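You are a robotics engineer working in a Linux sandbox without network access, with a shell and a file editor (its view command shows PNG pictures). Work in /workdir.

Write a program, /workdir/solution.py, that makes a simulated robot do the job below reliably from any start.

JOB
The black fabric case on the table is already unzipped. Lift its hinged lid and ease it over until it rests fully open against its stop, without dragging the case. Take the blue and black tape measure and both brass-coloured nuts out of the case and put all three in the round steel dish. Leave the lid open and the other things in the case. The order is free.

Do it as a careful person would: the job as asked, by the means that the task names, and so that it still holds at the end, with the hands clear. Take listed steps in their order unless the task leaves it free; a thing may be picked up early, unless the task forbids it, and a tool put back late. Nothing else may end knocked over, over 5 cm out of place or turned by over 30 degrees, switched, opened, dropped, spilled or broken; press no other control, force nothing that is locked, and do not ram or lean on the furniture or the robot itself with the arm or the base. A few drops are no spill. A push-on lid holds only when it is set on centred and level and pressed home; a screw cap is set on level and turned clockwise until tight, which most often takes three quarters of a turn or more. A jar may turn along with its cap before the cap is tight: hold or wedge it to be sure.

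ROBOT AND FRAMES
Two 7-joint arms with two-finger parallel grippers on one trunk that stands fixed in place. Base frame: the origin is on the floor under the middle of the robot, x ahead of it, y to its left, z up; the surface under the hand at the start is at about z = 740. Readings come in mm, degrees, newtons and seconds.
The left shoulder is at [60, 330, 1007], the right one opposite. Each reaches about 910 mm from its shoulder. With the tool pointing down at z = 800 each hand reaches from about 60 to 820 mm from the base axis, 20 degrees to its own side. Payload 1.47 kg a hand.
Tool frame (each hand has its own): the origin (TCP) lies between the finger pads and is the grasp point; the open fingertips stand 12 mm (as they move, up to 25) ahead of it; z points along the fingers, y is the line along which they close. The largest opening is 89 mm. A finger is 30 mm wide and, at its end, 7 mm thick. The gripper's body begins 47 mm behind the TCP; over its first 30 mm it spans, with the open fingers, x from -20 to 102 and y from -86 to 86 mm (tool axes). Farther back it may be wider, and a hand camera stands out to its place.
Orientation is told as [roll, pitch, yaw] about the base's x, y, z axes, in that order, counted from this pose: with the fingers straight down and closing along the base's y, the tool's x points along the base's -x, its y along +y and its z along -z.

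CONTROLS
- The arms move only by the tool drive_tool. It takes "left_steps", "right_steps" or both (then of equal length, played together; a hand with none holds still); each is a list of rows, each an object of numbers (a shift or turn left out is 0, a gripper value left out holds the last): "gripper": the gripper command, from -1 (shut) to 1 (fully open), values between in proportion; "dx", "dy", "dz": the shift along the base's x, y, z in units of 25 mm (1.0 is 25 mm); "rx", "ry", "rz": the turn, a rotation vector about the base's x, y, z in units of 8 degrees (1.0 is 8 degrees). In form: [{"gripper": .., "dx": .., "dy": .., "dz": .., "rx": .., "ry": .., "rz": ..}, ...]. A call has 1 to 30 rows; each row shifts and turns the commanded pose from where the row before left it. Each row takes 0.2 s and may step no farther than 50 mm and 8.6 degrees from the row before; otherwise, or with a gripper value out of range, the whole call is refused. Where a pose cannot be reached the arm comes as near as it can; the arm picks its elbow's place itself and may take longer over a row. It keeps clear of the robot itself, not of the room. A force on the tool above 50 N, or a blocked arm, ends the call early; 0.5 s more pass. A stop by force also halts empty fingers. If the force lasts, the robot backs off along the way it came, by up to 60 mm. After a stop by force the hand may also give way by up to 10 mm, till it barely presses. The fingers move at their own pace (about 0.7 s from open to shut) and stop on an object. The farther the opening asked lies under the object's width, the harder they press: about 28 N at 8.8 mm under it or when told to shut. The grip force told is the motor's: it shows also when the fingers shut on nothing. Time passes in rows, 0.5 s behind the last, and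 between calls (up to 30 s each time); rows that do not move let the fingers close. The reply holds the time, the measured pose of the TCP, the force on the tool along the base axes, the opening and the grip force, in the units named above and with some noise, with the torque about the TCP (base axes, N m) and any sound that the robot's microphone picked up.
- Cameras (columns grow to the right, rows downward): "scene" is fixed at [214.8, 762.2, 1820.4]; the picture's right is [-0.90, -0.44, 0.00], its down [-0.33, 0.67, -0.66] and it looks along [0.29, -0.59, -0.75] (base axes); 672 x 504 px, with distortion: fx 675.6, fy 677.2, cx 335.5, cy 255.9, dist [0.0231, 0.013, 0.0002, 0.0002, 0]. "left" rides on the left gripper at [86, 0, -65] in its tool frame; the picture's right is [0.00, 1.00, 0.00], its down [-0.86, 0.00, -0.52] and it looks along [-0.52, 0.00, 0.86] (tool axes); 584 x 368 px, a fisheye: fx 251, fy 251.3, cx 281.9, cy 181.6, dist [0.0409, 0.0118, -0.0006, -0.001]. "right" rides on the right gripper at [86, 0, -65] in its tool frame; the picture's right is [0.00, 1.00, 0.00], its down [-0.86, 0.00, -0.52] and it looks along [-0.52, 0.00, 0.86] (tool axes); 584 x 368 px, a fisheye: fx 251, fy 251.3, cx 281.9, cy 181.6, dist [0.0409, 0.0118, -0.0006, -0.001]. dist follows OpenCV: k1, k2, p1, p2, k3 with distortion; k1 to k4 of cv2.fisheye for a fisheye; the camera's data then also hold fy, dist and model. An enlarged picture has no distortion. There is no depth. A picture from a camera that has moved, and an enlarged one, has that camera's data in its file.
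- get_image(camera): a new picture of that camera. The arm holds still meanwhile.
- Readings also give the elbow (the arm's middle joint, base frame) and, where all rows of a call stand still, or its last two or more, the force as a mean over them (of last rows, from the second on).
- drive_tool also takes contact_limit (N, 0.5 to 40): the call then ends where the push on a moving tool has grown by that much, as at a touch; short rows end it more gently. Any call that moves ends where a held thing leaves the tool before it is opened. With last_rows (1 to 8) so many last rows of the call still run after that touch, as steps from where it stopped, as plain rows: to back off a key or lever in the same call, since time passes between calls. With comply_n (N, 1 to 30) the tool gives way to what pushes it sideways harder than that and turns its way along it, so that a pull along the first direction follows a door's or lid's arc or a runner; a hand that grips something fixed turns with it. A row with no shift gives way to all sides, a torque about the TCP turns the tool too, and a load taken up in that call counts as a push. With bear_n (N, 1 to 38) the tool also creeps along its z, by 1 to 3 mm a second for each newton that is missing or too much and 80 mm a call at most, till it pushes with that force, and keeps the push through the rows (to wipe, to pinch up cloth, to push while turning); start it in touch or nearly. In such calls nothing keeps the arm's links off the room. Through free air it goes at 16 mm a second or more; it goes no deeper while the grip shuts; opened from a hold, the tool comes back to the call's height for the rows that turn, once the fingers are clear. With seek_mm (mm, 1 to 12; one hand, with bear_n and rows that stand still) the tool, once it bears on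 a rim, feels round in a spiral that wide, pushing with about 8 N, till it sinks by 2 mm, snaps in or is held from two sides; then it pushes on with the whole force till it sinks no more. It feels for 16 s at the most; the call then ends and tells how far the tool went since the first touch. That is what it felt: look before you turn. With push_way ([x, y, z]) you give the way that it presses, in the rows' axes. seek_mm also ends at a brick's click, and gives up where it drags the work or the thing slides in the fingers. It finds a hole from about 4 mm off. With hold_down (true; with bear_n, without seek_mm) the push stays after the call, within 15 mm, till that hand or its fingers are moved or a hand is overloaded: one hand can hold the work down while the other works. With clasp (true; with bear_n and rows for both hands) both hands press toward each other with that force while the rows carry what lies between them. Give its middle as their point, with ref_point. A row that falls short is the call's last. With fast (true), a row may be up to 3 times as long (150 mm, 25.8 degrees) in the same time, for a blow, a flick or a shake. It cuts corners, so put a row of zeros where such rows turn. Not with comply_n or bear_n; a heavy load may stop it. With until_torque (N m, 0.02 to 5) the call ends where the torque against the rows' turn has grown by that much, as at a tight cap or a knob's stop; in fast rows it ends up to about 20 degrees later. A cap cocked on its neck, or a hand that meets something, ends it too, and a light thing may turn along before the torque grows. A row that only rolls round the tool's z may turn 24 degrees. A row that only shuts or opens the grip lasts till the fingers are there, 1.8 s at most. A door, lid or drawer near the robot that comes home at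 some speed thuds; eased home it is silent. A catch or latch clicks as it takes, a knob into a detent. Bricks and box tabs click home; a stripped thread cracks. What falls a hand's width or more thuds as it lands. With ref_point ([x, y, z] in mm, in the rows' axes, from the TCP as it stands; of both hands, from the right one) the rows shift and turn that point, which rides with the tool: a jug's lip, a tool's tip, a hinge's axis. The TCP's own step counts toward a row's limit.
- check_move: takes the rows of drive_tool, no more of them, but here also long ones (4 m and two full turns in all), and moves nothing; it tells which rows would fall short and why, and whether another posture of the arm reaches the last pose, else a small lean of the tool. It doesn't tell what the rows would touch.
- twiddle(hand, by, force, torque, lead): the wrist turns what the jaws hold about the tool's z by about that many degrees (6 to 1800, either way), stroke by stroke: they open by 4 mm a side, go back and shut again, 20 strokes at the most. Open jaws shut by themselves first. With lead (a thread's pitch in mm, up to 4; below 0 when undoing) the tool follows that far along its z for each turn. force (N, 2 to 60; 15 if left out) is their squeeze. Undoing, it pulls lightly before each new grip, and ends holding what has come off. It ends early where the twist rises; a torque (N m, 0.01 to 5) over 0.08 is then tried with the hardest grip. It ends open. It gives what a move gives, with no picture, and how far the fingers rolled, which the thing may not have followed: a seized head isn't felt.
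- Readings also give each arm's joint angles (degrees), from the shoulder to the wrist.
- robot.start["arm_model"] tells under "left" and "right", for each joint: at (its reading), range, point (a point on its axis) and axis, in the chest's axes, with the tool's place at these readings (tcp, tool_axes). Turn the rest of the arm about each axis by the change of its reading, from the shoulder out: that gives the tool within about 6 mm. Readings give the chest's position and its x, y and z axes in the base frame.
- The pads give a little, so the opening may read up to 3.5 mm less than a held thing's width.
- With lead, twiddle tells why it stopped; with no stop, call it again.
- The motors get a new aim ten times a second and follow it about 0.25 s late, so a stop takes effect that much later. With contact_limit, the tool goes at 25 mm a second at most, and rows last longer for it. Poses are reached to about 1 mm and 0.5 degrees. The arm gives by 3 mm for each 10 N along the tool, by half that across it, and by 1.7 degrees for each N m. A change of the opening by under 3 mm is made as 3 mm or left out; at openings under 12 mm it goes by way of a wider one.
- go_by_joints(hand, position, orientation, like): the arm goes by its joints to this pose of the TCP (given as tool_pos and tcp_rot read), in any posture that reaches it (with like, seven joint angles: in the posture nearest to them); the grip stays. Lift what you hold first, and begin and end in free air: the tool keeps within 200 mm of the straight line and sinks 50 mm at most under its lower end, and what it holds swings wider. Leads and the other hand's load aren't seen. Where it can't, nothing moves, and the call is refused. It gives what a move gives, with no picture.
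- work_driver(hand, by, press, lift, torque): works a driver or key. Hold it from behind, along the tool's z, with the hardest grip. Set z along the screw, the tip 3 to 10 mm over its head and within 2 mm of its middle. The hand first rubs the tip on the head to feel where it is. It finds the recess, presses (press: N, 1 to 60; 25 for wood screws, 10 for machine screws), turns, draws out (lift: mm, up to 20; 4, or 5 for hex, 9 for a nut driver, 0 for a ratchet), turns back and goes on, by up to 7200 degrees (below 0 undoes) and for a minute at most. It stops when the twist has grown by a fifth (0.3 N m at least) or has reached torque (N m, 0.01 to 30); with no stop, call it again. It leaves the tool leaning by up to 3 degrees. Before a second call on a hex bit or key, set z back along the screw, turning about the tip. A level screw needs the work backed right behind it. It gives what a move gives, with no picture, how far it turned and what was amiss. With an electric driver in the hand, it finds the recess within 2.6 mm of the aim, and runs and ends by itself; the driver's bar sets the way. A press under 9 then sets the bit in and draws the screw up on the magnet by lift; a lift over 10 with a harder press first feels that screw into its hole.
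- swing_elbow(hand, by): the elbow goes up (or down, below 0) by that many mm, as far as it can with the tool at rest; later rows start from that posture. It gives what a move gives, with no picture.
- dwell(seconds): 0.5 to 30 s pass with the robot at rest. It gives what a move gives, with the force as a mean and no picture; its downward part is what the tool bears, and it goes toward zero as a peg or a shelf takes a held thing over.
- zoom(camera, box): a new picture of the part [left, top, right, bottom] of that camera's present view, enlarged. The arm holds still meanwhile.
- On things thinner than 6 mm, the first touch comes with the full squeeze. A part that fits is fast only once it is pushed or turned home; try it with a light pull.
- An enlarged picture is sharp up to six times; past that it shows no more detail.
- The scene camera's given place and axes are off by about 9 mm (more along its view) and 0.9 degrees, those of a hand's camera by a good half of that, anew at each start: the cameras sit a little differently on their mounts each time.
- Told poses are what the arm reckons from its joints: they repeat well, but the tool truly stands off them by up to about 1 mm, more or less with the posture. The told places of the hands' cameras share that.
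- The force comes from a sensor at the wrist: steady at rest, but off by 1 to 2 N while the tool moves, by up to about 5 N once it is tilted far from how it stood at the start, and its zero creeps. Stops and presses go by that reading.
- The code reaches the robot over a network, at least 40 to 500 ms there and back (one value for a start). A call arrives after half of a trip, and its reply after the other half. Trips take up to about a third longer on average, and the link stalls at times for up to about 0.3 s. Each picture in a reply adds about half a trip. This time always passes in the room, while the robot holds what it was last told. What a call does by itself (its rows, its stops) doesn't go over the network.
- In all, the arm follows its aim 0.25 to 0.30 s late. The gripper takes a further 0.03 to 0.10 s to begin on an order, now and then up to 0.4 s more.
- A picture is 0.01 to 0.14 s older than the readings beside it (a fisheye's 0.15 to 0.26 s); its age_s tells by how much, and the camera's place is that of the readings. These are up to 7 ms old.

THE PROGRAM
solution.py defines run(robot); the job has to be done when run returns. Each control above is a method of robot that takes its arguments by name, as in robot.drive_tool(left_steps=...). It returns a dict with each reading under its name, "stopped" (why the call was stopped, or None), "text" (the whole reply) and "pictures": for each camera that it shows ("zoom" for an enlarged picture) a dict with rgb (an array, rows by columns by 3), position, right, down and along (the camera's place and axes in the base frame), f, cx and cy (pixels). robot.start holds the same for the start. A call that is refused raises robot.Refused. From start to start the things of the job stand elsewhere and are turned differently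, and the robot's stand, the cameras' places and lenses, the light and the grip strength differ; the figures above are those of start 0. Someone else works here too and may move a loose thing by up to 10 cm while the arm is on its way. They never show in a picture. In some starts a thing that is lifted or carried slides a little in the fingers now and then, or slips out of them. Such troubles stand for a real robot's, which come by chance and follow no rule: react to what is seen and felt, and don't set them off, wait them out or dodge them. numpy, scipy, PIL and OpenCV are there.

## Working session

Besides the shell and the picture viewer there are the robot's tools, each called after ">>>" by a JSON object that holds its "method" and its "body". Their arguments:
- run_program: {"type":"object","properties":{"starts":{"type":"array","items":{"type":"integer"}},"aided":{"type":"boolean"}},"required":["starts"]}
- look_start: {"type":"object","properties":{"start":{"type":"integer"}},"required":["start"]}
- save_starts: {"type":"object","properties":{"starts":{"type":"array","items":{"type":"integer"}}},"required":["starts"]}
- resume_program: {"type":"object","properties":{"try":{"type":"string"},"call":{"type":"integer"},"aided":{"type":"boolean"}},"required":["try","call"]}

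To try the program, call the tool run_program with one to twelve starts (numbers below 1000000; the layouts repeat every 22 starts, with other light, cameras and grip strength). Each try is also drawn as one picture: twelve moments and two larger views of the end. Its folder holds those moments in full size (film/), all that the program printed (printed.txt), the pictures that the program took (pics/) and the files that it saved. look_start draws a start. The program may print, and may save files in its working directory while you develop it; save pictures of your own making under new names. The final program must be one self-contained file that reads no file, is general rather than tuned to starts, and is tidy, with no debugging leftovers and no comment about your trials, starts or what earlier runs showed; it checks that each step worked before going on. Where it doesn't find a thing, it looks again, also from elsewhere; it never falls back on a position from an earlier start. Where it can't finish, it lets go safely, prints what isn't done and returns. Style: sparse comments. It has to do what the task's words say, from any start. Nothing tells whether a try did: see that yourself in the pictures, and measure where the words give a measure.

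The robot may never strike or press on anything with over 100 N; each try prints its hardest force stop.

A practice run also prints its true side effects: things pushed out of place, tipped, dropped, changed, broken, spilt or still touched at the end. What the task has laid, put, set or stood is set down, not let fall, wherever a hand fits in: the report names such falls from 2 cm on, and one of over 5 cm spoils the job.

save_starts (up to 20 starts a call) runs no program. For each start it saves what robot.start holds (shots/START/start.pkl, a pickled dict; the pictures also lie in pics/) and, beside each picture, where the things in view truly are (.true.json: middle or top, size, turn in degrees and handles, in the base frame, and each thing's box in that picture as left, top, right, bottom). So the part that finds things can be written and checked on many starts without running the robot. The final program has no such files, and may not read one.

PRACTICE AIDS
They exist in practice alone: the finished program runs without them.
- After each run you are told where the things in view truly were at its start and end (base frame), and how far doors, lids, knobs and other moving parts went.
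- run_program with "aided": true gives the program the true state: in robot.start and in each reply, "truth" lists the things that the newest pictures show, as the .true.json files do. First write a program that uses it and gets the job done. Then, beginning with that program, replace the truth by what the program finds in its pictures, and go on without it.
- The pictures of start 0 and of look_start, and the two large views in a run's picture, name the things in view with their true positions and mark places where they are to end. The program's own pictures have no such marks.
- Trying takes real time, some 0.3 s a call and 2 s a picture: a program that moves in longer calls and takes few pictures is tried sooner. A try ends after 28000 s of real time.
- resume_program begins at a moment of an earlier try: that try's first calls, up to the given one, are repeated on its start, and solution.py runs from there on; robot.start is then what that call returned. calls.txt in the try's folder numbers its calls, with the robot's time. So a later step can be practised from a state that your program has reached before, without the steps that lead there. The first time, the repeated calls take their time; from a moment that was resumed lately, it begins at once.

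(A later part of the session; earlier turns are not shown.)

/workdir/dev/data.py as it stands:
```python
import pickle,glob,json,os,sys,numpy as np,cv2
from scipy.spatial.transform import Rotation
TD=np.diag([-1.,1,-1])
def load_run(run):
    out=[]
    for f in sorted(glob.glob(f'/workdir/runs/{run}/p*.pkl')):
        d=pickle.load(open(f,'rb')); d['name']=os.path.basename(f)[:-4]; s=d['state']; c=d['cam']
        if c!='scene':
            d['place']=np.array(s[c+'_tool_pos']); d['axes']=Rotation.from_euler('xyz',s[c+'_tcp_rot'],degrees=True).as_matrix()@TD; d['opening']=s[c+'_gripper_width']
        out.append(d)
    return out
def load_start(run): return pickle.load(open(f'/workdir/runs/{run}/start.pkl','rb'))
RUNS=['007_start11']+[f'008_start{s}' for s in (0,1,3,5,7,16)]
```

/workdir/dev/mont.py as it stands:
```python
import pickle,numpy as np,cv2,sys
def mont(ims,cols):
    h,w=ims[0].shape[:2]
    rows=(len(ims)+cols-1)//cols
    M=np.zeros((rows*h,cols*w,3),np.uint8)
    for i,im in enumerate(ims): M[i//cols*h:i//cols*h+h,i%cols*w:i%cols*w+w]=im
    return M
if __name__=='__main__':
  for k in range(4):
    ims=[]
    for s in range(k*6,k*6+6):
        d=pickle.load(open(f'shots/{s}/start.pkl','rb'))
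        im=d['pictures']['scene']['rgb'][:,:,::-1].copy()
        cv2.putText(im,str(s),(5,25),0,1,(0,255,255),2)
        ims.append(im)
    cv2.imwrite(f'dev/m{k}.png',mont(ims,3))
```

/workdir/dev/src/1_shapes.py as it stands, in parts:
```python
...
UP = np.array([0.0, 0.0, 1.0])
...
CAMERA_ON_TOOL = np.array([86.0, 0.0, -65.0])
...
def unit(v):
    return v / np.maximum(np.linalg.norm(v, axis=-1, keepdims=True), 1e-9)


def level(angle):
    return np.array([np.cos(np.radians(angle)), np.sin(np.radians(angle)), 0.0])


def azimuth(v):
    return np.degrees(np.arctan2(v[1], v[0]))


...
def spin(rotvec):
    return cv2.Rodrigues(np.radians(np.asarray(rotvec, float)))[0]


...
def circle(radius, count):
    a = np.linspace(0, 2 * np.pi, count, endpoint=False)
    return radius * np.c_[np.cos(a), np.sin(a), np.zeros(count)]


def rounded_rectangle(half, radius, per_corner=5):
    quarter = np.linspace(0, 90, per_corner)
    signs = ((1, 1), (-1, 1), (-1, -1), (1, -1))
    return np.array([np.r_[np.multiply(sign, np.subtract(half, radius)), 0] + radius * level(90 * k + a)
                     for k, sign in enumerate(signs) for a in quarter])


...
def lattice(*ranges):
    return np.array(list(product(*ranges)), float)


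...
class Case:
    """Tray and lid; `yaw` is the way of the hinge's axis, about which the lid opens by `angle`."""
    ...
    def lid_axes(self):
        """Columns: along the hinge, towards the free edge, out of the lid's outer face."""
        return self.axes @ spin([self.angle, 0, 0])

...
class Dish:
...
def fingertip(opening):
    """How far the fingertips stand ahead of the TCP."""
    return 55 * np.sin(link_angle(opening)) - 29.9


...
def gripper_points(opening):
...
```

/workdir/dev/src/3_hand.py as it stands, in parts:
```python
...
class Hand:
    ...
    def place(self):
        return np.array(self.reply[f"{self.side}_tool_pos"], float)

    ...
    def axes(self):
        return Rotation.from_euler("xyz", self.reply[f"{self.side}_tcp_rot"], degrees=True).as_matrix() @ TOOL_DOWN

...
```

View /workdir/dev/v.png

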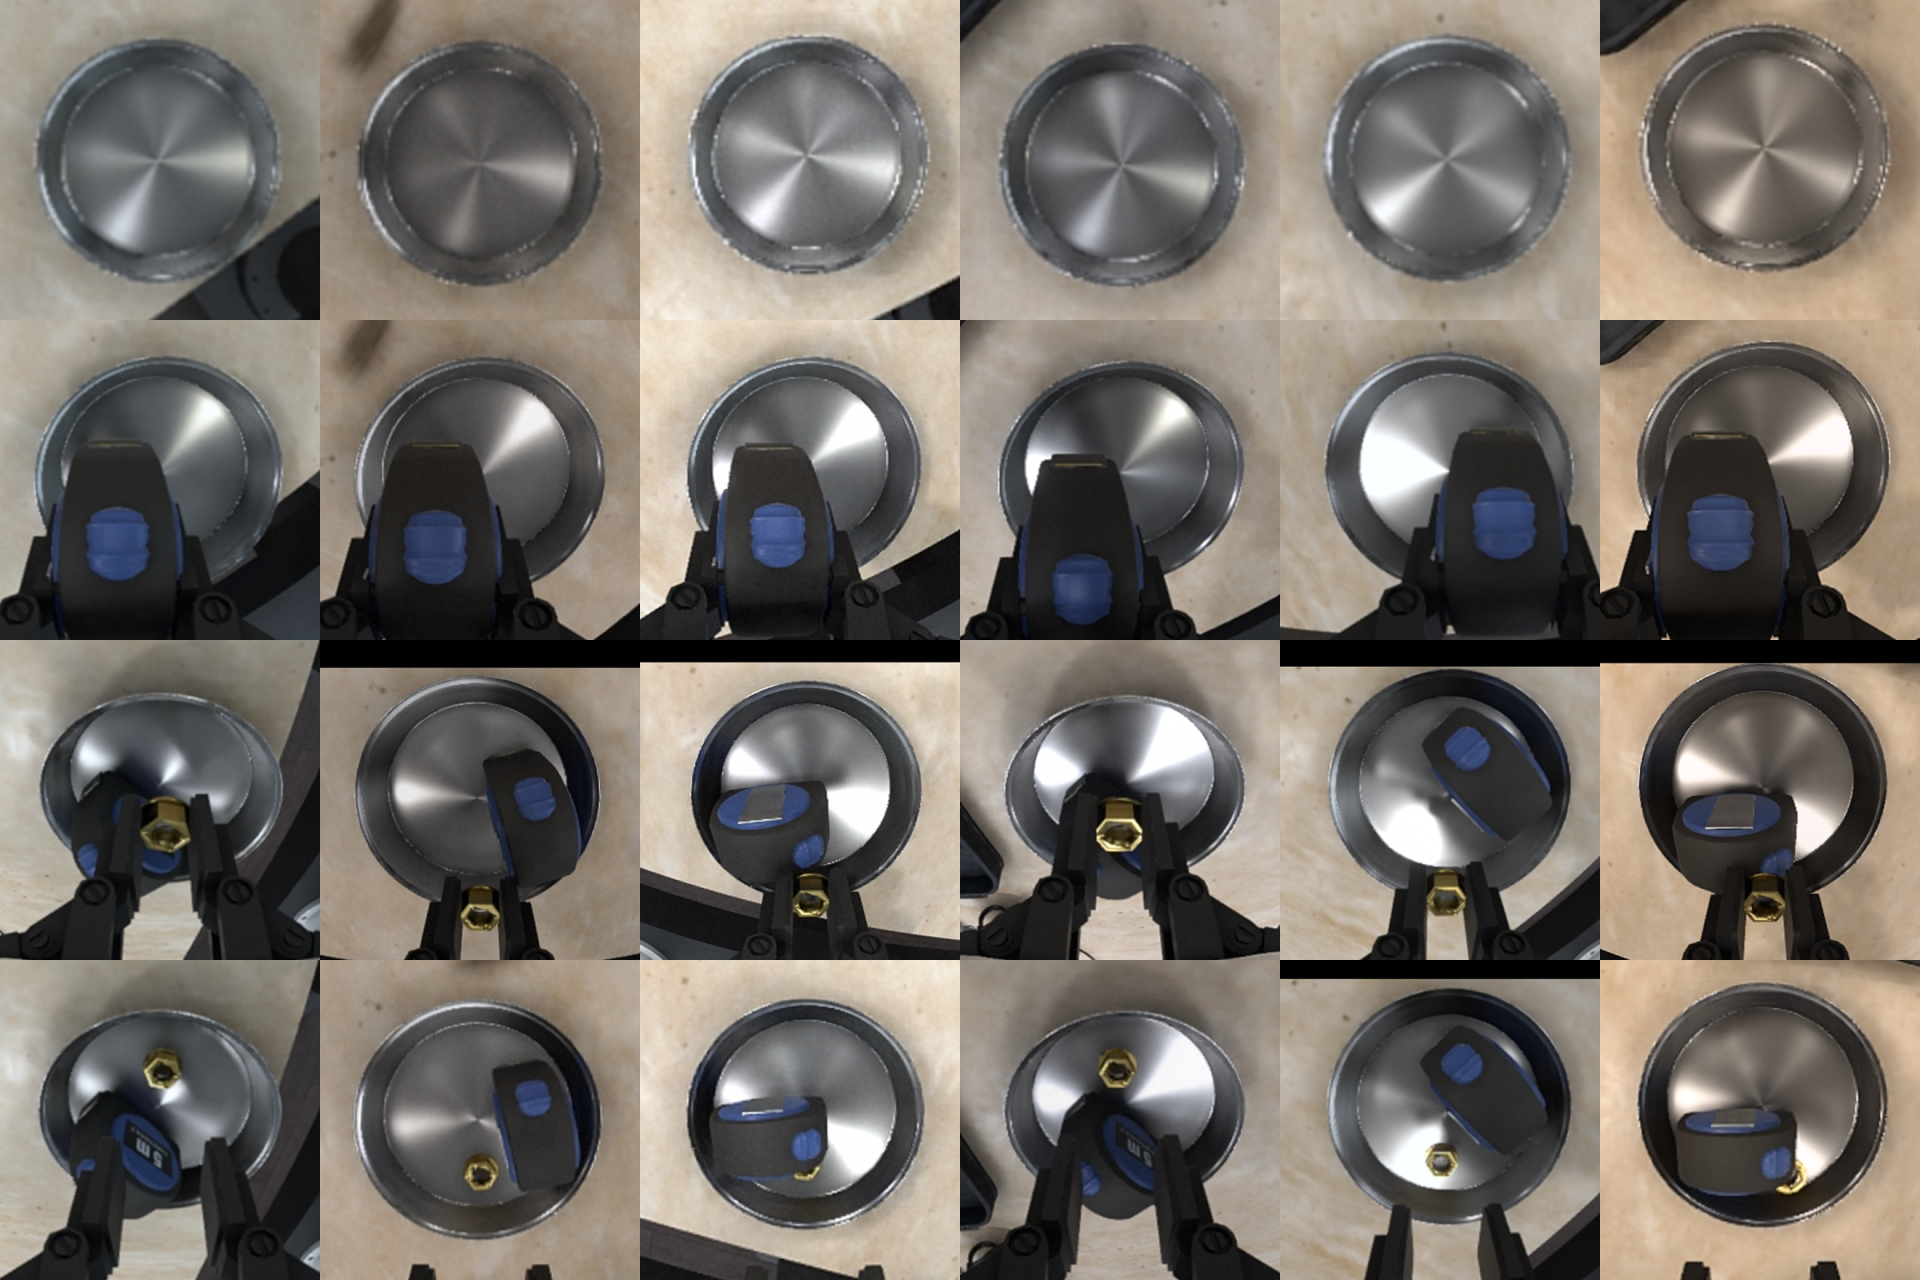

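```bash
cd /workdir/dev; cat > src/2_camera.py <<'EOF'
# ---------------------------------------------------------------- pictures

class View:
    """A picture with the camera that took it; `mount` corrects the camera's told place and axes."""

    def __init__(self, picture, mount=np.zeros(6)):
        told = np.c_[picture["right"], picture["down"], picture["along"]]
        self.place, self.axes = picture["position"] + told @ mount[:3], told @ spin(mount[3:])
        self.focal = np.array([picture["f"], picture.get("fy", picture["f"])])
        self.centre = np.array([picture["cx"], picture["cy"]])
        self.rgb = picture["rgb"].astype(np.float32)
        self.grey = self.rgb.mean(axis=2)
        self.usable = np.ones(self.grey.shape, np.uint8)
        self.angles, k = np.linspace(0, 1.5, 600), np.r_[picture.get("dist", ()), np.zeros(5)]
        if picture.get("model") == "fisheye":
            self.radii = self.angles * np.polyval([*k[3::-1], 1], self.angles ** 2)
            height, width = self.grey.shape
            self.usable = cv2.circle(0 * self.usable, (width // 2, height // 2), int(0.48 * width), 1, -1)
        else:
            self.radii = np.tan(self.angles) * np.polyval([*np.abs(k[[4, 1]]), k[0], 1], np.tan(self.angles) ** 2)

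    def project(self, points):
        q = (points - self.place) @ self.axes
        radius = np.interp(np.arctan2(np.linalg.norm(q[..., :2], axis=-1), q[..., 2]), self.angles, self.radii)
        return self.centre + self.focal * unit(q[..., :2]) * radius[..., None]

    def rays(self, pixels):
        q = (pixels - self.centre) / self.focal
        angle = np.interp(np.linalg.norm(q, axis=-1), self.radii, self.angles)[..., None]
        return np.concatenate([unit(q) * np.sin(angle), np.cos(angle)], -1) @ self.axes.T

    def at_height(self, pixels, z):
        rays = self.rays(pixels)
        return self.place + rays * ((z - self.place[2]) / np.minimum(rays[..., 2:], -1e-3))

    def sees(self, pixels):
        return sample(self.usable.astype(np.float32), pixels) > 0.99

    def hull(self, body):
        """The corners of a convex body that make its outline, in order."""
        return cv2.convexHull(self.flatten(body, body.mean(axis=0)).astype(np.float32), returnPoints=False).ravel()

    def flatten(self, points, towards):
        """A projection that keeps straight lines straight."""
        along = unit(towards - self.place)
        right = unit(np.cross(self.axes[:, 1], along))
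        q = (points - self.place) @ np.c_[right, np.cross(along, right), along]
        return q[:, :2] / np.maximum(q[:, 2:], 1.0)

    def covers(self, body, points):
        corners = self.flatten(body[self.hull(body)], body.mean(axis=0))
        sides, to = np.roll(corners, -1, axis=0) - corners, self.flatten(points, body.mean(axis=0))[:, None] - corners
        return (sides[:, 0] * to[..., 1] - sides[:, 1] * to[..., 0] > 0).all(axis=1)

    def paint(self, bodies, margin=0):
        mask = np.zeros_like(self.usable)
        for body in bodies:
            corners = body[self.hull(body)]
            border = np.linspace(corners, np.roll(corners, -1, axis=0), 6, axis=1).reshape(-1, 3)
            cv2.fillPoly(mask, [np.round(self.project(border)).astype(np.int32)], 1)
        return cv2.dilate(mask, np.ones((2 * margin + 1, 2 * margin + 1), np.uint8))

    def outline(self, bodies, spacing=4.0):
        """The bodies' joint outline as weights of their corners, with its outward normals in the picture."""
        corners = np.vstack(bodies)
        weights, normals, first = [], [], 0
        for body in bodies:
            a = first + self.hull(body)
            b = np.roll(a, -1)
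            first += len(body)
            run = np.r_[0, np.cumsum(np.linalg.norm(self.project(corners[b]) - self.project(corners[a]), axis=1))]
            share, side = np.modf(np.interp(np.arange(0, run[-1], spacing), run, np.arange(len(run))))
            a, b = a[side.astype(int)], b[side.astype(int)]
            mix = np.eye(len(corners))[a] * (1 - share[:, None]) + np.eye(len(corners))[b] * share[:, None]
            points = mix @ corners
            tangents = unit(self.project(points + 0.1 * unit(corners[b] - corners[a])) - self.project(points))
            shown = np.ones(len(points), bool)
            for other in bodies:
                if other is not body:
                    shown &= ~self.covers(other, points)
            weights.append(mix[shown])
            normals.append(tangents[shown, ::-1] * [1, -1])
        return np.vstack(weights), np.vstack(normals)


def sample(image, pixels):
    flat = pixels.reshape(-1, 2).astype(np.float32)
    rows = np.resize(flat, (len(flat) // 1000 + 1, 1000, 2))
    values = cv2.remap(image, rows, None, cv2.INTER_LINEAR).reshape(-1, *image.shape[2:])
    return values[:len(flat)].reshape(*pixels.shape[:-1], *image.shape[2:])


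def find_edges(view, image, pixels, normals, reach):
    """Offsets along the normals to where the image steps up, and how clear each step is."""
    offsets = np.arange(-reach - 2, reach + 2.1, 0.5)
    line = pixels[:, None] + offsets[:, None] * normals[:, None]
    along = normals[:, None, ::-1] * [1, -1]
    profile = np.mean([sample(image, line + s * along) for s in (-1.5, 0, 1.5)], axis=0)
    seen = view.sees(line)
    step = (profile[:, 4:] - profile[:, :-4]) * seen[:, 4:] * seen[:, :-4]
    contrast = step / (profile[:, 4:] + profile[:, :-4] + 20)
    merit = np.sqrt(np.maximum(step * contrast, 0)) * np.exp(-0.5 * (offsets[2:-2] / (reach + 1)) ** 2)
    row, peak = np.arange(len(pixels)), np.argmax(merit[:, 2:-2], axis=1) + 2
    peak += np.argmax(step[row[:, None], peak[:, None] + [-1, 0, 1]], axis=1) - 1
    before, top, after = (step[row, peak + k] for k in (-1, 0, 1))
    fine = np.clip(0.25 * (after - before) / np.maximum(2 * top - before - after, 1e-3), -0.5, 0.5)
    return offsets[peak + 2] + fine, np.clip(contrast[row, peak] / 0.06 - 0.5, 0, 1) * seen[:, len(offsets) // 2]


def fit_outline(shape, guess, spread, views, image_of, reaches=(12, 8, 5, 3, 2)):
    """Fits the bodies shape(parameters) to the views; returns the parameters, and the share of the outline that is
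    in sight and the share of that which lies on edges."""
    guess = parameters = np.array(guess, float)
    images = [image_of(view) for view in views]
    for reach in reaches:
        bodies, found = shape(parameters), []
        for view, image in zip(views, images):
            weights, normals = view.outline(bodies)
            pixels = view.project(weights @ np.vstack(bodies))
            offsets, clear = find_edges(view, image, pixels, normals, reach)
            found.append((view, weights, normals, pixels + offsets[:, None] * normals, clear))

        def misses(p):
            corners = np.vstack(shape(p))
            return np.concatenate([((view.project(weights @ corners) - edges) * normals).sum(axis=1)
                                   for view, weights, normals, edges, _ in found])

        clear = np.concatenate([f[4] for f in found])
        scale = max(reach / 3, 0.8)
        parameters = least_squares(lambda p: np.r_[clear * misses(p), (p - guess) / spread], parameters,
                                   loss="cauchy", f_scale=scale, x_scale=spread, max_nfev=8).x
    seen = np.concatenate([view.sees(edges) for view, _, _, edges, _ in found])
    return parameters, seen.mean(), (clear * (np.abs(misses(parameters)) < 1.3)).sum() / max(seen.sum(), 20)
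EOF
cat > lib.py <<'EOF'
import glob
from data import *
from mont import mont
for f in sorted(glob.glob('/workdir/dev/src/[1-4]*.py')): exec(compile(open(f).read(),f,'exec'))
def tr(truth,name): return [t for t in truth if t['name']==name]
def true_case(truth):
    l=tr(truth,'case lid')
    if not l: return None
    l=l[0]; yaw=azimuth(l['axis']); c=np.array(l['pivot'])+91*level(yaw+90)
    return Case(c[0],c[1],yaw,l['now'])
def true_dish(truth):
    d=tr(truth,'parts dish')
    return Dish(*d[0]['centre'][:2]) if d else None
def bgr(view,g=.7): return (255*(np.clip(view.rgb[:,:,::-1],0,255)/255.)**g).astype(np.uint8)
def draw(view,bodies,s=2,col=(0,255,0),im=None):
    if im is None: im=cv2.resize(bgr(view),None,fx=s,fy=s,interpolation=cv2.INTER_CUBIC)
    w,n=view.outline(bodies); px=(view.project(w@np.vstack(bodies))+.5)*s-.5
    for p,q in zip(px,n):
        cv2.circle(im,tuple(np.round(p).astype(int).tolist()),1,col,-1)
    return im
EOF
cat > t_gt.py <<'EOF'
# true camera mounts and shape constants from the truth
from lib import *
import pickle
def case_bodies(c,g):
    ring=lambda h0,h1,r: rounded_rectangle((h0,h1),r)
    tray=np.vstack([ring(g[0]-g[7],g[1]-g[7],g[2]),ring(g[0],g[1],g[2])+g[3]*UP])
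    lid=np.vstack([ring(g[0]-d,g[1]-d,g[2])+[0,g[6],h] for h,d in ((g[4],0),(g[5],g[8]))])
    return [c.origin+tray@c.axes.T,c.hinge+lid@c.lid_axes.T]
def dish_bodies(d,g): return [d.origin+np.vstack([circle(g[9],48)+g[10]*UP,circle(g[11],48)])]
g=np.array([138.5,88.5,32,28,2,15,91,0,0,73.5,41,62.]); g0=g.copy()
obs={}
for run in RUNS:
    for p in load_run(run):
        if p['cam']=='scene': continue
        nm=p['name']
        if any(k in nm for k in('park','look','hover_nut','done')):
            obs.setdefault((run,p['cam']),[]).append(p)
mounts={k:np.zeros(6) for k in obs}
def mk(p,m):
    v=View(p['pic'],m)
    pts=gripper_points(p['opening']); n=len(pts)//2
    side=pts[:n][:70]
    v.usable&=1-v.paint([p['place']+(side[:41]*[1,s,1])@p['axes'].T for s in (1,-1)],14); v.usable[300:]=0
    return v
for reach in (12,8,5,3,2,2):
    found=[]
    for k,ps in obs.items():
        for p in ps:
            v=mk(p,mounts[k])
            for o,fn,img in ((true_case(p['truth']),case_bodies,v.grey),(true_dish(p['truth']),dish_bodies,v.rgb[...,0]*1.6-v.rgb[...,2]*1.0)):
                if o is None: continue
                if fn is dish_bodies and tr(p['truth'],'parts dish')[0]['tilt']>0: continue
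                b=fn(o,g); w,n=v.outline(b,8); px=v.project(w@np.vstack(b)); off,cl=find_edges(v,img,px,n,reach)
                ok=cl>.3
                if ok.sum()>10: found.append((k,p,o,fn,w[ok],n[ok],(px+off[:,None]*n)[ok],cl[ok],v))
    def res(fs,m,g):
        out=[]
        for k,p,o,fn,w,n,e,cl,v in fs:
            pic=p['pic']; told=np.c_[pic['right'],pic['down'],pic['along']]; mm=m if m is not None else mounts[k]
            v.place,v.axes=pic['position']+told@mm[:3],told@spin(mm[3:])
            out.append(cl*((v.project(w@np.vstack(fn(o,g)))-e)*n).sum(1))
        return np.concatenate(out)
    for k in obs:
        fs=[f for f in found if f[0]==k]
        mounts[k]=least_squares(lambda m:np.r_[res(fs,m,g),m/[3,3,3,.3,.3,.3]],mounts[k],loss='cauchy',f_scale=max(reach/3,.6)).x
    if reach<8: g=least_squares(lambda g:np.r_[res(found,None,g),(g-g0)/2],g,loss='cauchy',f_scale=.6,max_nfev=6).x
    r=res(found,None,g); print(reach,np.median(np.abs(r)).round(2),g.round(1))
for k in obs: print(k,mounts[k].round(2))
pickle.dump(mounts,open('mounts.pkl','wb'))
EOF
mv src/3_hand.py src/3_hand.py.x; mv src/4_plan.py src/4_plan.py.x; time python3 t_gt.py;  mv src/3_hand.py.x src/3_hand.py; mv src/4_plan.py.x src/4_plan.py
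```

```text
12 1.04 [138.5  88.5  32.   28.    2.   15.   91.    0.    0.   73.5  41.   62. ]
8 0.98 [138.5  88.5  32.   28.    2.   15.   91.    0.    0.   73.5  41.   62. ]
5 0.81 [139.1  88.1  30.4  27.6   2.5  14.9  91.1   0.2   1.3  74.3  39.9  62.5]
3 0.72 [139.4  88.2  30.5  27.3   2.6  14.6  90.8   0.4   1.4  74.4  39.6  62.7]
2 0.65 [139.6  88.2  30.7  27.    2.6  14.5  90.8   0.5   1.7  74.4  39.6  62.7]
2 0.64 [139.7  88.2  30.8  26.9   2.6  14.5  90.7   0.6   1.8  74.3  39.6  62.6]
('007_start11', 'left') [ 7.34  1.64 -2.48 -0.16 -0.57 -0.54]
('007_start11', 'right') [ 5.17  5.32  8.87  0.19 -0.77 -0.17]
('008_start0', 'left') [ 3.69 -0.9  -0.89 -0.06  0.09  0.01]
('008_start0', 'right') [ 3.76  3.74  4.71  0.62 -0.37  0.02]
('008_start1', 'left') [ 3.48 -5.26  0.96 -0.6  -0.21 -0.2 ]
('008_start1', 'right') [ 5.48  4.59 -2.82 -0.71 -0.84  0.95]
('008_start3', 'left') [-1.64 -0.67 -9.7  -1.02 -0.11 -0.41]
('008_start3', 'right') [ 4.7   1.66  2.53  0.13 -0.76  0.05]
('008_start5', 'left') [ 3.12 -2.17 -2.45 -0.03 -0.16  0.25]
('008_start5', 'right') [ 6.07 -2.91  2.93  0.01 -0.7  -0.44]
('008_start7', 'left') [ 0.63  3.15  1.31 -0.12 -0.65  0.39]
('008_start7', 'right') [  5.05   1.48 -13.96   0.67   0.53   0.29]
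('008_start16', 'left') [ 2.5   3.62  3.59 -0.65 -0.69  0.31]
('008_start16', 'right') [ 6.21  0.2   2.57  0.12 -1.19  0.08]
real	1m20.325s
user	1m27.481s
sys	0m0.820s
```

```bash
cd /workdir/dev; cat > t_ov.py <<'EOF'
from lib import *
import pickle
mounts=pickle.load(open('mounts.pkl','rb'))
run=sys.argv[1]; ims=[]
for p in load_run(run):
    if p['name'][:3] in sys.argv[2:]:
        v=View(p['pic'],mounts[run,p['cam']]); c=true_case(p['truth']); d=true_dish(p['truth']); im=None
        print(p['name'],c,d,p['pic']['age_s'], (p['axes'].T@(p['pic']['position']-p['place'])).round(1))
        if c: im=draw(v,c.bodies(),s=1.7)
        if d: im=draw(v,[d.origin+np.vstack([circle(73.5,48)+41*UP,circle(62,48)])],im=im,s=1.7)
        ims.append(im)
cv2.imwrite('v.png',mont(ims,2))
print(tr(p['truth'],'case lid'),tr(p['truth'],'zip case'))
EOF
python3 t_ov.py 008_start1 p01 p02 p05 p06 p08 p09
```

```text
p01_park Case(x=np.float64(767.9328529254905), y=np.float64(137.98001968104427), yaw=np.float64(12.094757077012101), angle=49.6) Dish(x=473.0, y=-108.0) 0.21 [ 85.2  -0.7 -63.6]
p02_park Case(x=np.float64(767.9328529254905), y=np.float64(137.98001968104427), yaw=np.float64(12.094757077012101), angle=49.6) Dish(x=473.0, y=-108.0) 0.229 [ 85.2   0.8 -63.8]
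p05_lidlook Case(x=np.float64(767.9328529254905), y=np.float64(137.98001968104427), yaw=np.float64(12.094757077012101), angle=49.6) Dish(x=473.0, y=-108.0) 0.193 [ 85.8  -0.5 -65.4]
p06_lidlook Case(x=np.float64(767.9328529254905), y=np.float64(137.98001968104427), yaw=np.float64(12.094757077012101), angle=49.6) Dish(x=473.0, y=-108.0) 0.164 [ 85.9  -0.1 -65.7]
p08_lid Case(x=np.float64(767.9328529254905), y=np.float64(137.98001968104427), yaw=np.float64(12.094757077012101), angle=170.0) Dish(x=473.0, y=-108.0) 0.164 [ 85.9  -0.5 -65.5]
p09_look Case(x=np.float64(767.9328529254905), y=np.float64(137.98001968104427), yaw=np.float64(12.094757077012101), angle=170.0) Dish(x=473.0, y=-108.0) 0.229 [ 85.2   0.  -63.6]
[{'name': 'case lid', 'centre': [806.0, -40.0, 774.0], 'handles': [[824.0, -124.0, 790.0]], 'moves': 'turns', 'axis': [0.98, 0.21, 0.0], 'pivot': [787.0, 49.0, 769.0], 'now': 170.0, 'shut_open': [0.0, 170.0]}] [{'name': 'zip case', 'centre': [768.0, 138.0, 754.0], 'size': [179.0, 279.0, 28.0], 'yaw': -78.0, 'tilt': 0, 'foot_top_z': [740.0, 768.0]}]
```

View /workdir/dev/v.png

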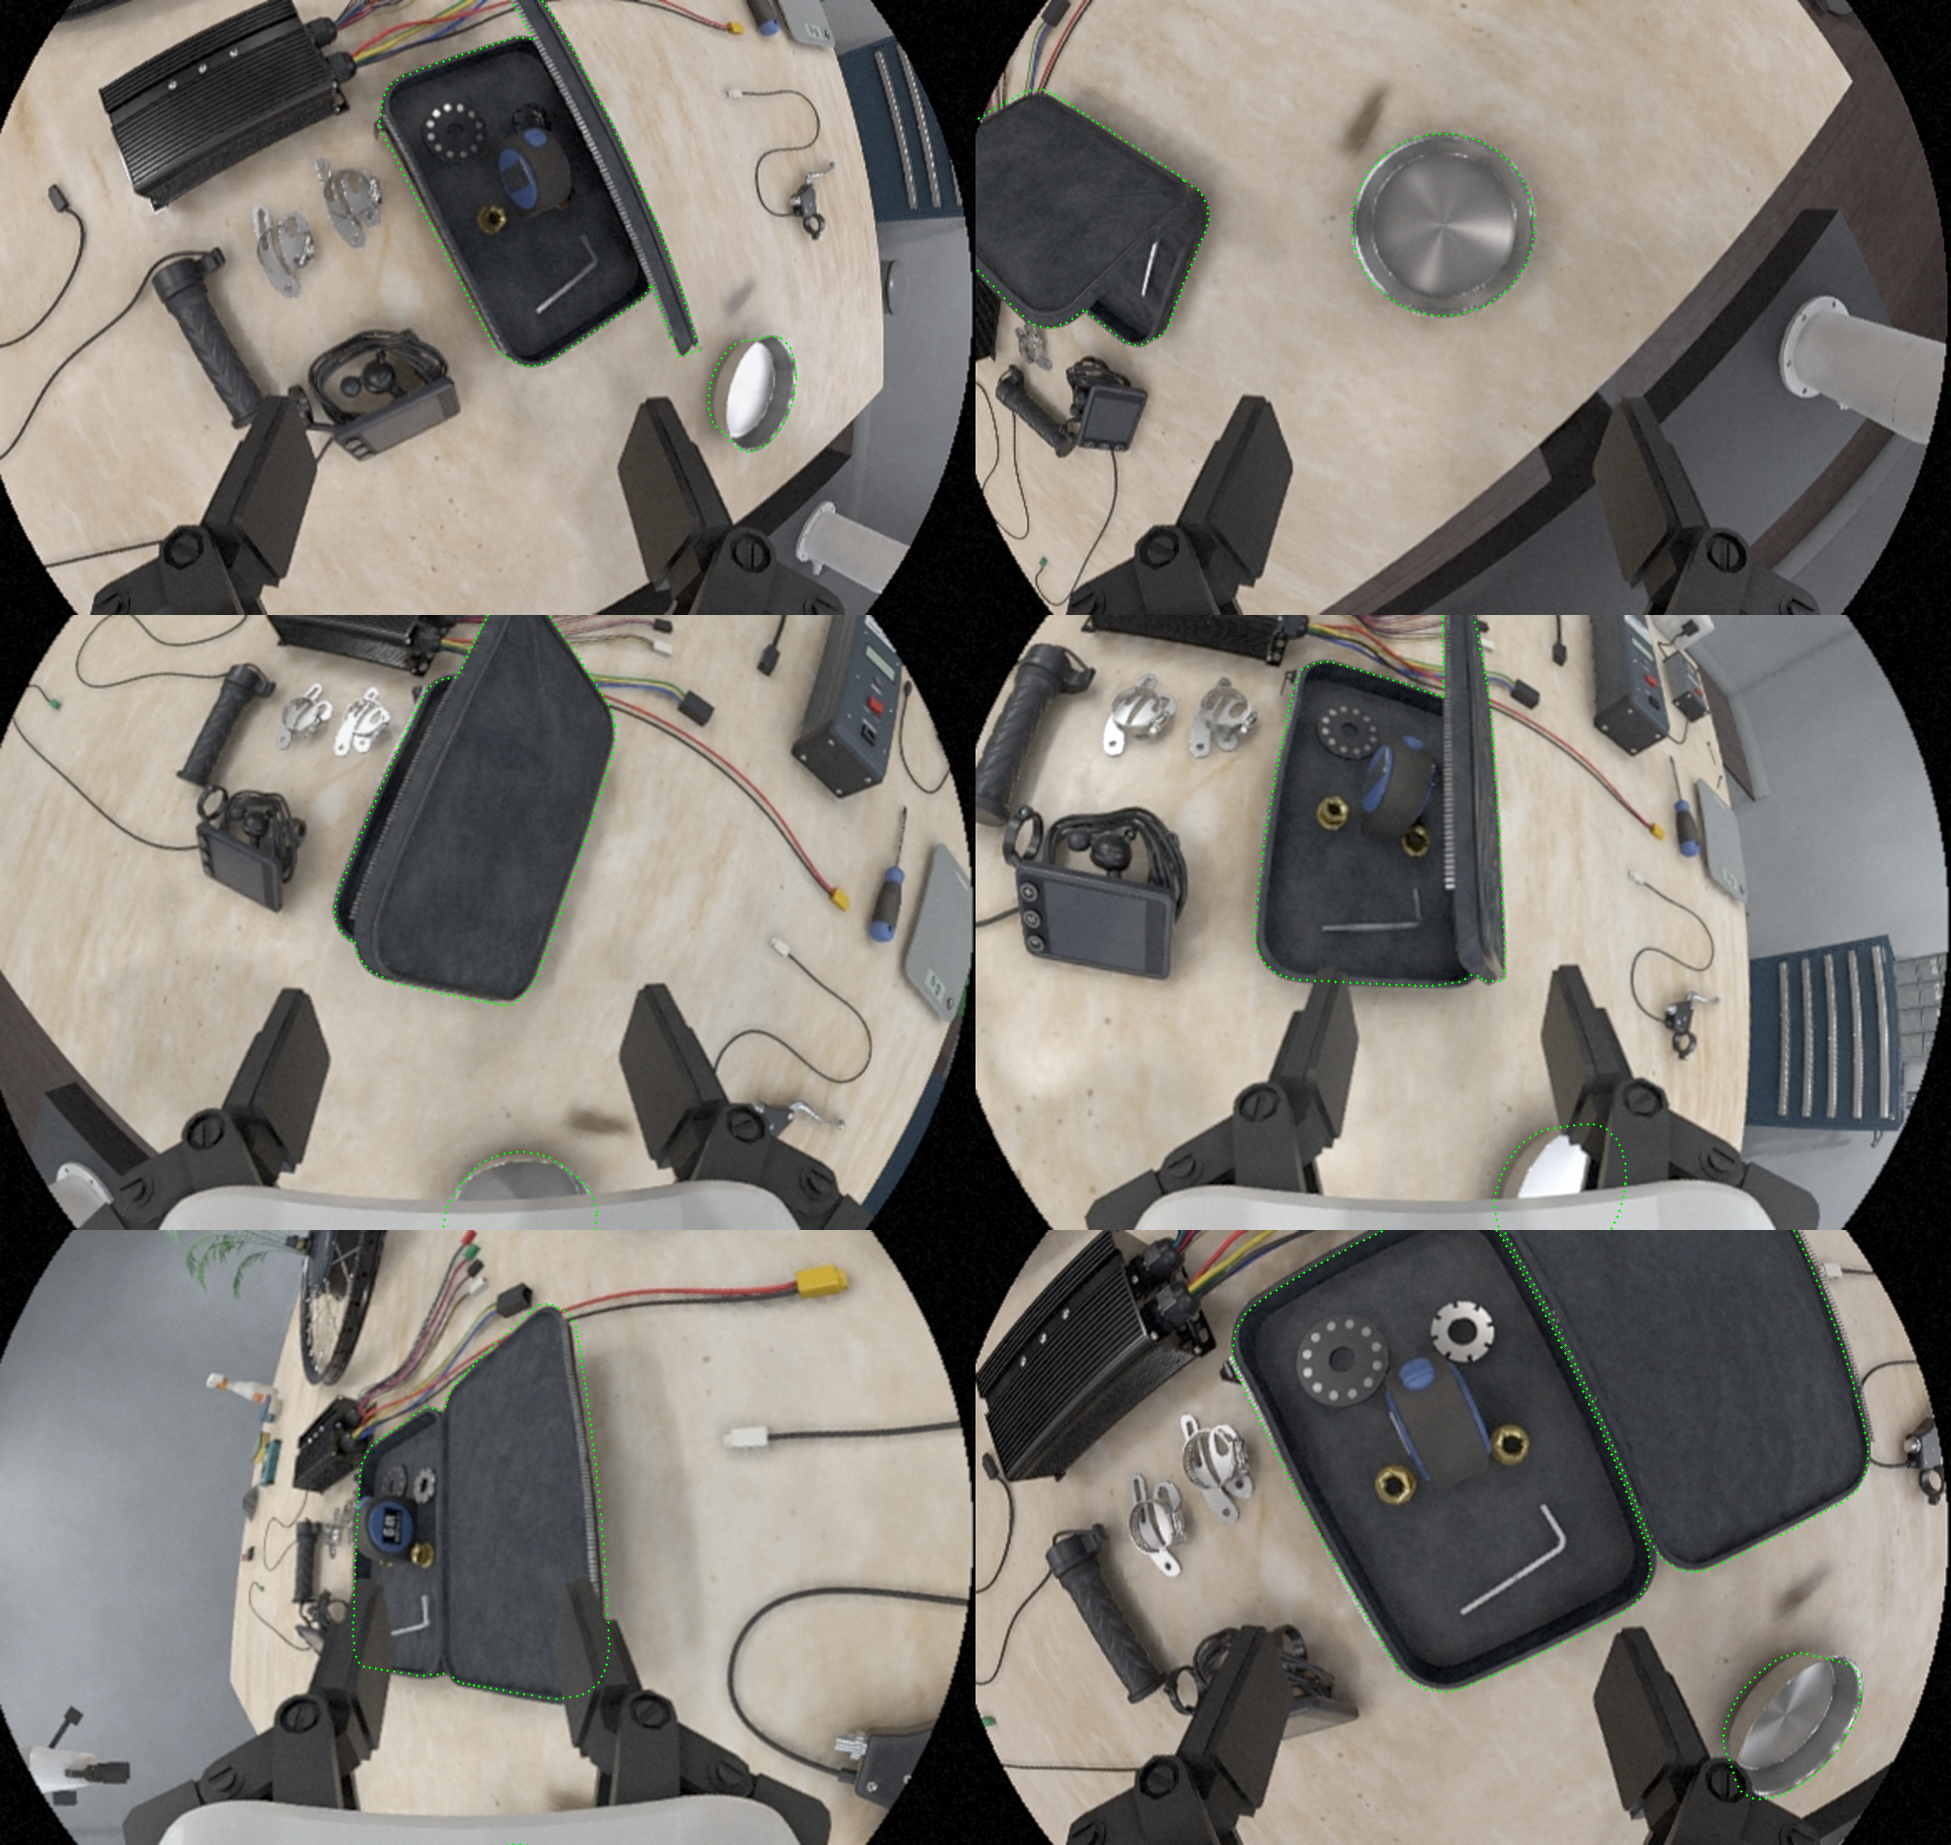

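```bash
cd /workdir/dev; cat > t_gt.py <<'EOF'
from lib import *
import pickle
from scipy.sparse import lil_matrix
G0=dict(L=139,W=88.5,r=31,rim=28,inset=0,dv=0,lin=2,lout=15,lmid=91,lW=88.5,lL=139,linset=1,dr=73.5,dh=41,db=62,
  px=15,py=0,pz=1,pl=39,fx=16,fy0=2,fy1=7,fz=0,bx=8,by=13.5,bz=9,du=0,dv2=0)
names=list(G0); g0=np.array(list(G0.values()),float); g=g0.copy()
class NS: pass
def ns(g):
    o=NS(); o.__dict__.update(zip(names,g)); return o
def case_bodies(c,g):
    ring=lambda h0,h1: rounded_rectangle((h0,h1),g.r)
    tray=np.vstack([ring(g.L-g.inset,g.W-g.inset),ring(g.L,g.W)+g.rim*UP])+[0,g.dv,0]
    lid=np.vstack([ring(g.lL-d,g.lW-d)+[0,g.lmid,h] for h,d in ((g.lin,0),(g.lout,g.linset))])
    return [c.origin+tray@c.axes.T,c.hinge+lid@c.lid_axes.T]
def dish_bodies(d,g): return [d.origin+np.vstack([circle(g.dr,48)+g.dh*UP,circle(g.db,48)])]
def fing(o,g):
    y,z=o/2,fingertip(o)
    parts=[lattice((-g.px,g.px),(y+g.py,y+3),(z-g.pl,z-g.pz)),lattice((-g.fx,g.fx),(y+g.fy0,y+g.fy1),(z-45,z-g.fz)),lattice((-g.bx,g.bx),(y+4,y+g.by),(z-45,z-g.bz))]
    return [p*[1,s,1] for s in(-1,1) for p in parts]
NOM=dict(position=CAMERA_ON_TOOL,right=[0,1,0],down=[-.8563,0,-.5165],along=[-.5165,0,.8563])
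obs={}; comp={}
for run in RUNS:
    P=load_run(run); st=load_start(run)
    for p in P:
        if any(k in p['name'] for k in('park','look','hover_nut','done')): obs.setdefault((run,p['cam']),[]).append(p)
    for cam in('left','right'):
        L=[p['pic'] for p in P if p['cam']==cam and p['opening']>88]+[st['pictures'][cam]]
        comp[run,cam]=dict(L[0],**NOM,rgb=np.max([q['rgb'] for q in L],axis=0))
keys=list(obs); M=np.array([pickle.load(open('mounts.pkl','rb'))[k] for k in keys])
def mk(p,m):
    v=View(p['pic'],m)
    pts=gripper_points(p['opening']); n=len(pts)//2
    v.usable&=1-v.paint([p['place']+(pts[:66]*[1,s,1])@p['axes'].T for s in (1,-1)],14); v.usable[300:]=0
    return v
for reach in (14,8,4,3,2,2):
    found=[]; G=ns(g)
    for i,k in enumerate(keys):
        for p in obs[k]:
            v=mk(p,M[i])
            for o,fn,img in ((true_case(p['truth']),case_bodies,v.grey),(true_dish(p['truth']),dish_bodies,v.rgb[...,0]*1.6-v.rgb[...,2]*1.0)):
                if o is None: continue
                if fn is dish_bodies and (tr(p['truth'],'parts dish')[0]['tilt']>0 or np.linalg.norm(v.place-o.origin)>450): continue
                b=fn(o,G); w,n=v.outline(b,10); px=v.project(w@np.vstack(b)); off,cl=find_edges(v,img,px,n,min(reach,4))
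                ok=cl>.3
                if ok.sum()>10: found.append((i,p['pic'],o,fn,w[ok],n[ok],(px+off[:,None]*n)[ok],cl[ok],v))
        v=View(comp[k],M[i]); b=fing(88.8,G); w,n=v.outline(b,2); X=w@np.vstack(b); px=v.project(X); off,cl=find_edges(v,v.grey,px,n,reach)
        ok=(cl>.3)&(X[:,2]>fingertip(88.8)-27)
        found.append((i,comp[k],88.8,fing,w[ok],n[ok],(px+off[:,None]*n)[ok],cl[ok]*1.5,v))
    def parts(x):
        G=ns(x[:len(g)]); Mm=x[len(g):].reshape(-1,6); out=[]; S=[spin(m[3:]) for m in Mm]; cache={}
        for i,pic,o,fn,w,n,e,cl,v in found:
            told=np.c_[pic['right'],pic['down'],pic['along']]
            v.place,v.axes=pic['position']+told@Mm[i][:3],told@S[i]
            key=repr(o)
            if key not in cache: cache[key]=np.vstack(fn(o,G))
            out.append(cl*((v.project(w@cache[key])-e)*n).sum(1))
        return out
    def res(x): return np.concatenate(parts(x)+[(x[:len(g)]-g0)/2,(x[len(g):].reshape(-1,6)/[3,3,3,.3,.3,.3]).ravel()])
    x=np.r_[g,M.ravel()]
    for it in range(3):
        r=res(x); J=np.zeros((len(r),len(x))); own=np.concatenate([np.full(len(f[7]),f[0]) for f in found]+[np.full(len(g),-1),np.repeat(np.arange(len(keys)),6)])
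        if reach<8:
          for j in range(len(g)):
            y=x.copy(); y[j]+=.01; J[:,j]=(res(y)-r)/.01
        for j in range(6):
            y=x.copy(); y[len(g)+j::6]+=.01; d=(res(y)-r)/.01; rows=np.nonzero(own>=0)[0]; J[rows,len(g)+6*own[rows]+j]=d[rows]
        w=1/(1+(r/max(reach/3,.6))**2); w[-len(x):]=1
        x=x-np.linalg.solve(J.T@(J*w[:,None])+1e-6*np.eye(len(x)),J.T@(w*r))
    g=x[:len(g)]; M=x[len(g):].reshape(-1,6); ps=parts(x)
    print(reach,[np.median(np.abs(np.concatenate([p for p,f in zip(ps,found) if f[3] is fn]))).round(2) for fn in (case_bodies,dish_bodies,fing)],dict(zip(names,g.round(1).tolist())))
for k,m in zip(keys,M): print(k,m.round(2))
print(M.mean(0).round(2),M.std(0).round(2))
pickle.dump(dict(zip(keys,M)),open('mounts2.pkl','wb'))
ims=[]
for i,k in enumerate(keys[:6]):
    im=draw(View(comp[k],M[i]),fing(88.8,ns(g)),s=3); ims.append(np.hstack([im[645:1035,285:645],im[645:1035,1050:1410]]))
cv2.imwrite('v.png',mont(ims,2))
EOF
sed -i 's/\[1-4\]\*.py/[12]*.py/' lib.py; time python3 t_gt.py
```

```text
14 [np.float64(1.01), np.float64(1.26), np.float64(1.05)] {'L': 139.0, 'W': 88.5, 'r': 31.0, 'rim': 28.0, 'inset': 0.0, 'dv': 0.0, 'lin': 2.0, 'lout': 15.0, 'lmid': 91.0, 'lW': 88.5, 'lL': 139.0, 'linset': 1.0, 'dr': 73.5, 'dh': 41.0, 'db': 62.0, 'px': 15.0, 'py': 0.0, 'pz': 1.0, 'pl': 39.0, 'fx': 16.0, 'fy0': 2.0, 'fy1': 7.0, 'fz': 0.0, 'bx': 8.0, 'by': 13.5, 'bz': 9.0, 'du': 0.0, 'dv2': 0.0}
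8 [np.float64(0.98), np.float64(1.06), np.float64(0.83)] {'L': 139.0, 'W': 88.5, 'r': 31.0, 'rim': 28.0, 'inset': 0.0, 'dv': 0.0, 'lin': 2.0, 'lout': 15.0, 'lmid': 91.0, 'lW': 88.5, 'lL': 139.0, 'linset': 1.0, 'dr': 73.5, 'dh': 41.0, 'db': 62.0, 'px': 15.0, 'py': 0.0, 'pz': 1.0, 'pl': 39.0, 'fx': 16.0, 'fy0': 2.0, 'fy1': 7.0, 'fz': 0.0, 'bx': 8.0, 'by': 13.5, 'bz': 9.0, 'du': 0.0, 'dv2': 0.0}
4 [np.float64(0.7), np.float64(0.57), np.float64(0.21)] {'L': 139.3, 'W': 87.7, 'r': 30.5, 'rim': 27.2, 'inset': 0.2, 'dv': 1.8, 'lin': 1.3, 'lout': 13.5, 'lmid': 91.2, 'lW': 88.8, 'lL': 138.5, 'linset': -0.2, 'dr': 74.0, 'dh': 41.7, 'db': 62.0, 'px': 14.0, 'py': -0.3, 'pz': 2.5, 'pl': 39.0, 'fx': 15.9, 'fy0': 0.9, 'fy1': 6.7, 'fz': 3.2, 'bx': 8.1, 'by': 13.4, 'bz': 12.2, 'du': 0.0, 'dv2': 0.0}
3 [np.float64(0.63), np.float64(0.52), np.float64(0.17)] {'L': 139.5, 'W': 87.6, 'r': 30.9, 'rim': 26.9, 'inset': 0.5, 'dv': 2.0, 'lin': 1.1, 'lout': 13.2, 'lmid': 91.2, 'lW': 88.4, 'lL': 138.4, 'linset': -0.8, 'dr': 74.1, 'dh': 41.7, 'db': 61.8, 'px': 13.7, 'py': -0.4, 'pz': 2.7, 'pl': 39.0, 'fx': 15.7, 'fy0': 0.7, 'fy1': 6.8, 'fz': 3.1, 'bx': 7.9, 'by': 13.5, 'bz': 12.4, 'du': 0.0, 'dv2': 0.0}
2 [np.float64(0.59), np.float64(0.5), np.float64(0.15)] {'L': 139.7, 'W': 87.7, 'r': 31.5, 'rim': 26.6, 'inset': 0.7, 'dv': 2.0, 'lin': 1.3, 'lout': 13.3, 'lmid': 91.4, 'lW': 88.3, 'lL': 138.6, 'linset': -0.8, 'dr': 74.2, 'dh': 41.7, 'db': 61.8, 'px': 13.6, 'py': -0.4, 'pz': 2.7, 'pl': 39.0, 'fx': 15.7, 'fy0': 0.6, 'fy1': 6.8, 'fz': 3.0, 'bx': 7.9, 'by': 13.6, 'bz': 12.3, 'du': 0.0, 'dv2': 0.0}
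2 [np.float64(0.58), np.float64(0.5), np.float64(0.16)] {'L': 139.8, 'W': 87.8, 'r': 31.7, 'rim': 26.5, 'inset': 0.9, 'dv': 2.0, 'lin': 1.4, 'lout': 13.3, 'lmid': 91.5, 'lW': 88.3, 'lL': 138.7, 'linset': -0.8, 'dr': 74.2, 'dh': 41.7, 'db': 61.9, 'px': 13.6, 'py': -0.4, 'pz': 2.7, 'pl': 39.0, 'fx': 15.7, 'fy0': 0.6, 'fy1': 6.9, 'fz': 3.0, 'bx': 7.9, 'by': 13.6, 'bz': 12.4, 'du': 0.0, 'dv2': 0.0}
('007_start11', 'left') [ 2.21  1.89 -1.72 -0.16  0.11 -0.47]
('007_start11', 'right') [-0.48  1.74  9.1  -0.28 -0.08 -0.26]
('008_start0', 'left') [-0.81 -1.23 -0.29 -0.2   0.67  0.03]
('008_start0', 'right') [ 2.06  0.3   3.44  0.1  -0.19  0.02]
('008_start1', 'left') [ 0.79 -1.48  1.57  0.04  0.11 -0.19]
('008_start1', 'right') [-0.68  2.57 -4.51 -0.85  0.09  0.59]
('008_start3', 'left') [-5.56 -0.3  -8.32 -1.01  0.36 -0.23]
('008_start3', 'right') [-1.69 -2.17  2.05 -0.37  0.12 -0.06]
('008_start5', 'left') [-1.77  0.21 -1.22  0.39  0.5   0.19]
('008_start5', 'right') [-4.15 -3.97  2.67 -0.08  0.73 -0.43]
('008_start7', 'left') [-6.13  4.42  2.9   0.13  0.31  0.44]
('008_start7', 'right') [  2.6   -1.4  -12.55   0.3    0.79   0.07]
('008_start16', 'left') [-0.54  3.86  3.8  -0.72 -0.34  0.23]
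('008_start16', 'right') [-2.22 -1.13  2.24 -0.12  0.04 -0.05]
[-1.17  0.24 -0.06 -0.2   0.23 -0.01] [2.61 2.31 5.26 0.4  0.33 0.29]
real	0m14.939s
user	0m16.418s
sys	0m0.594s
```

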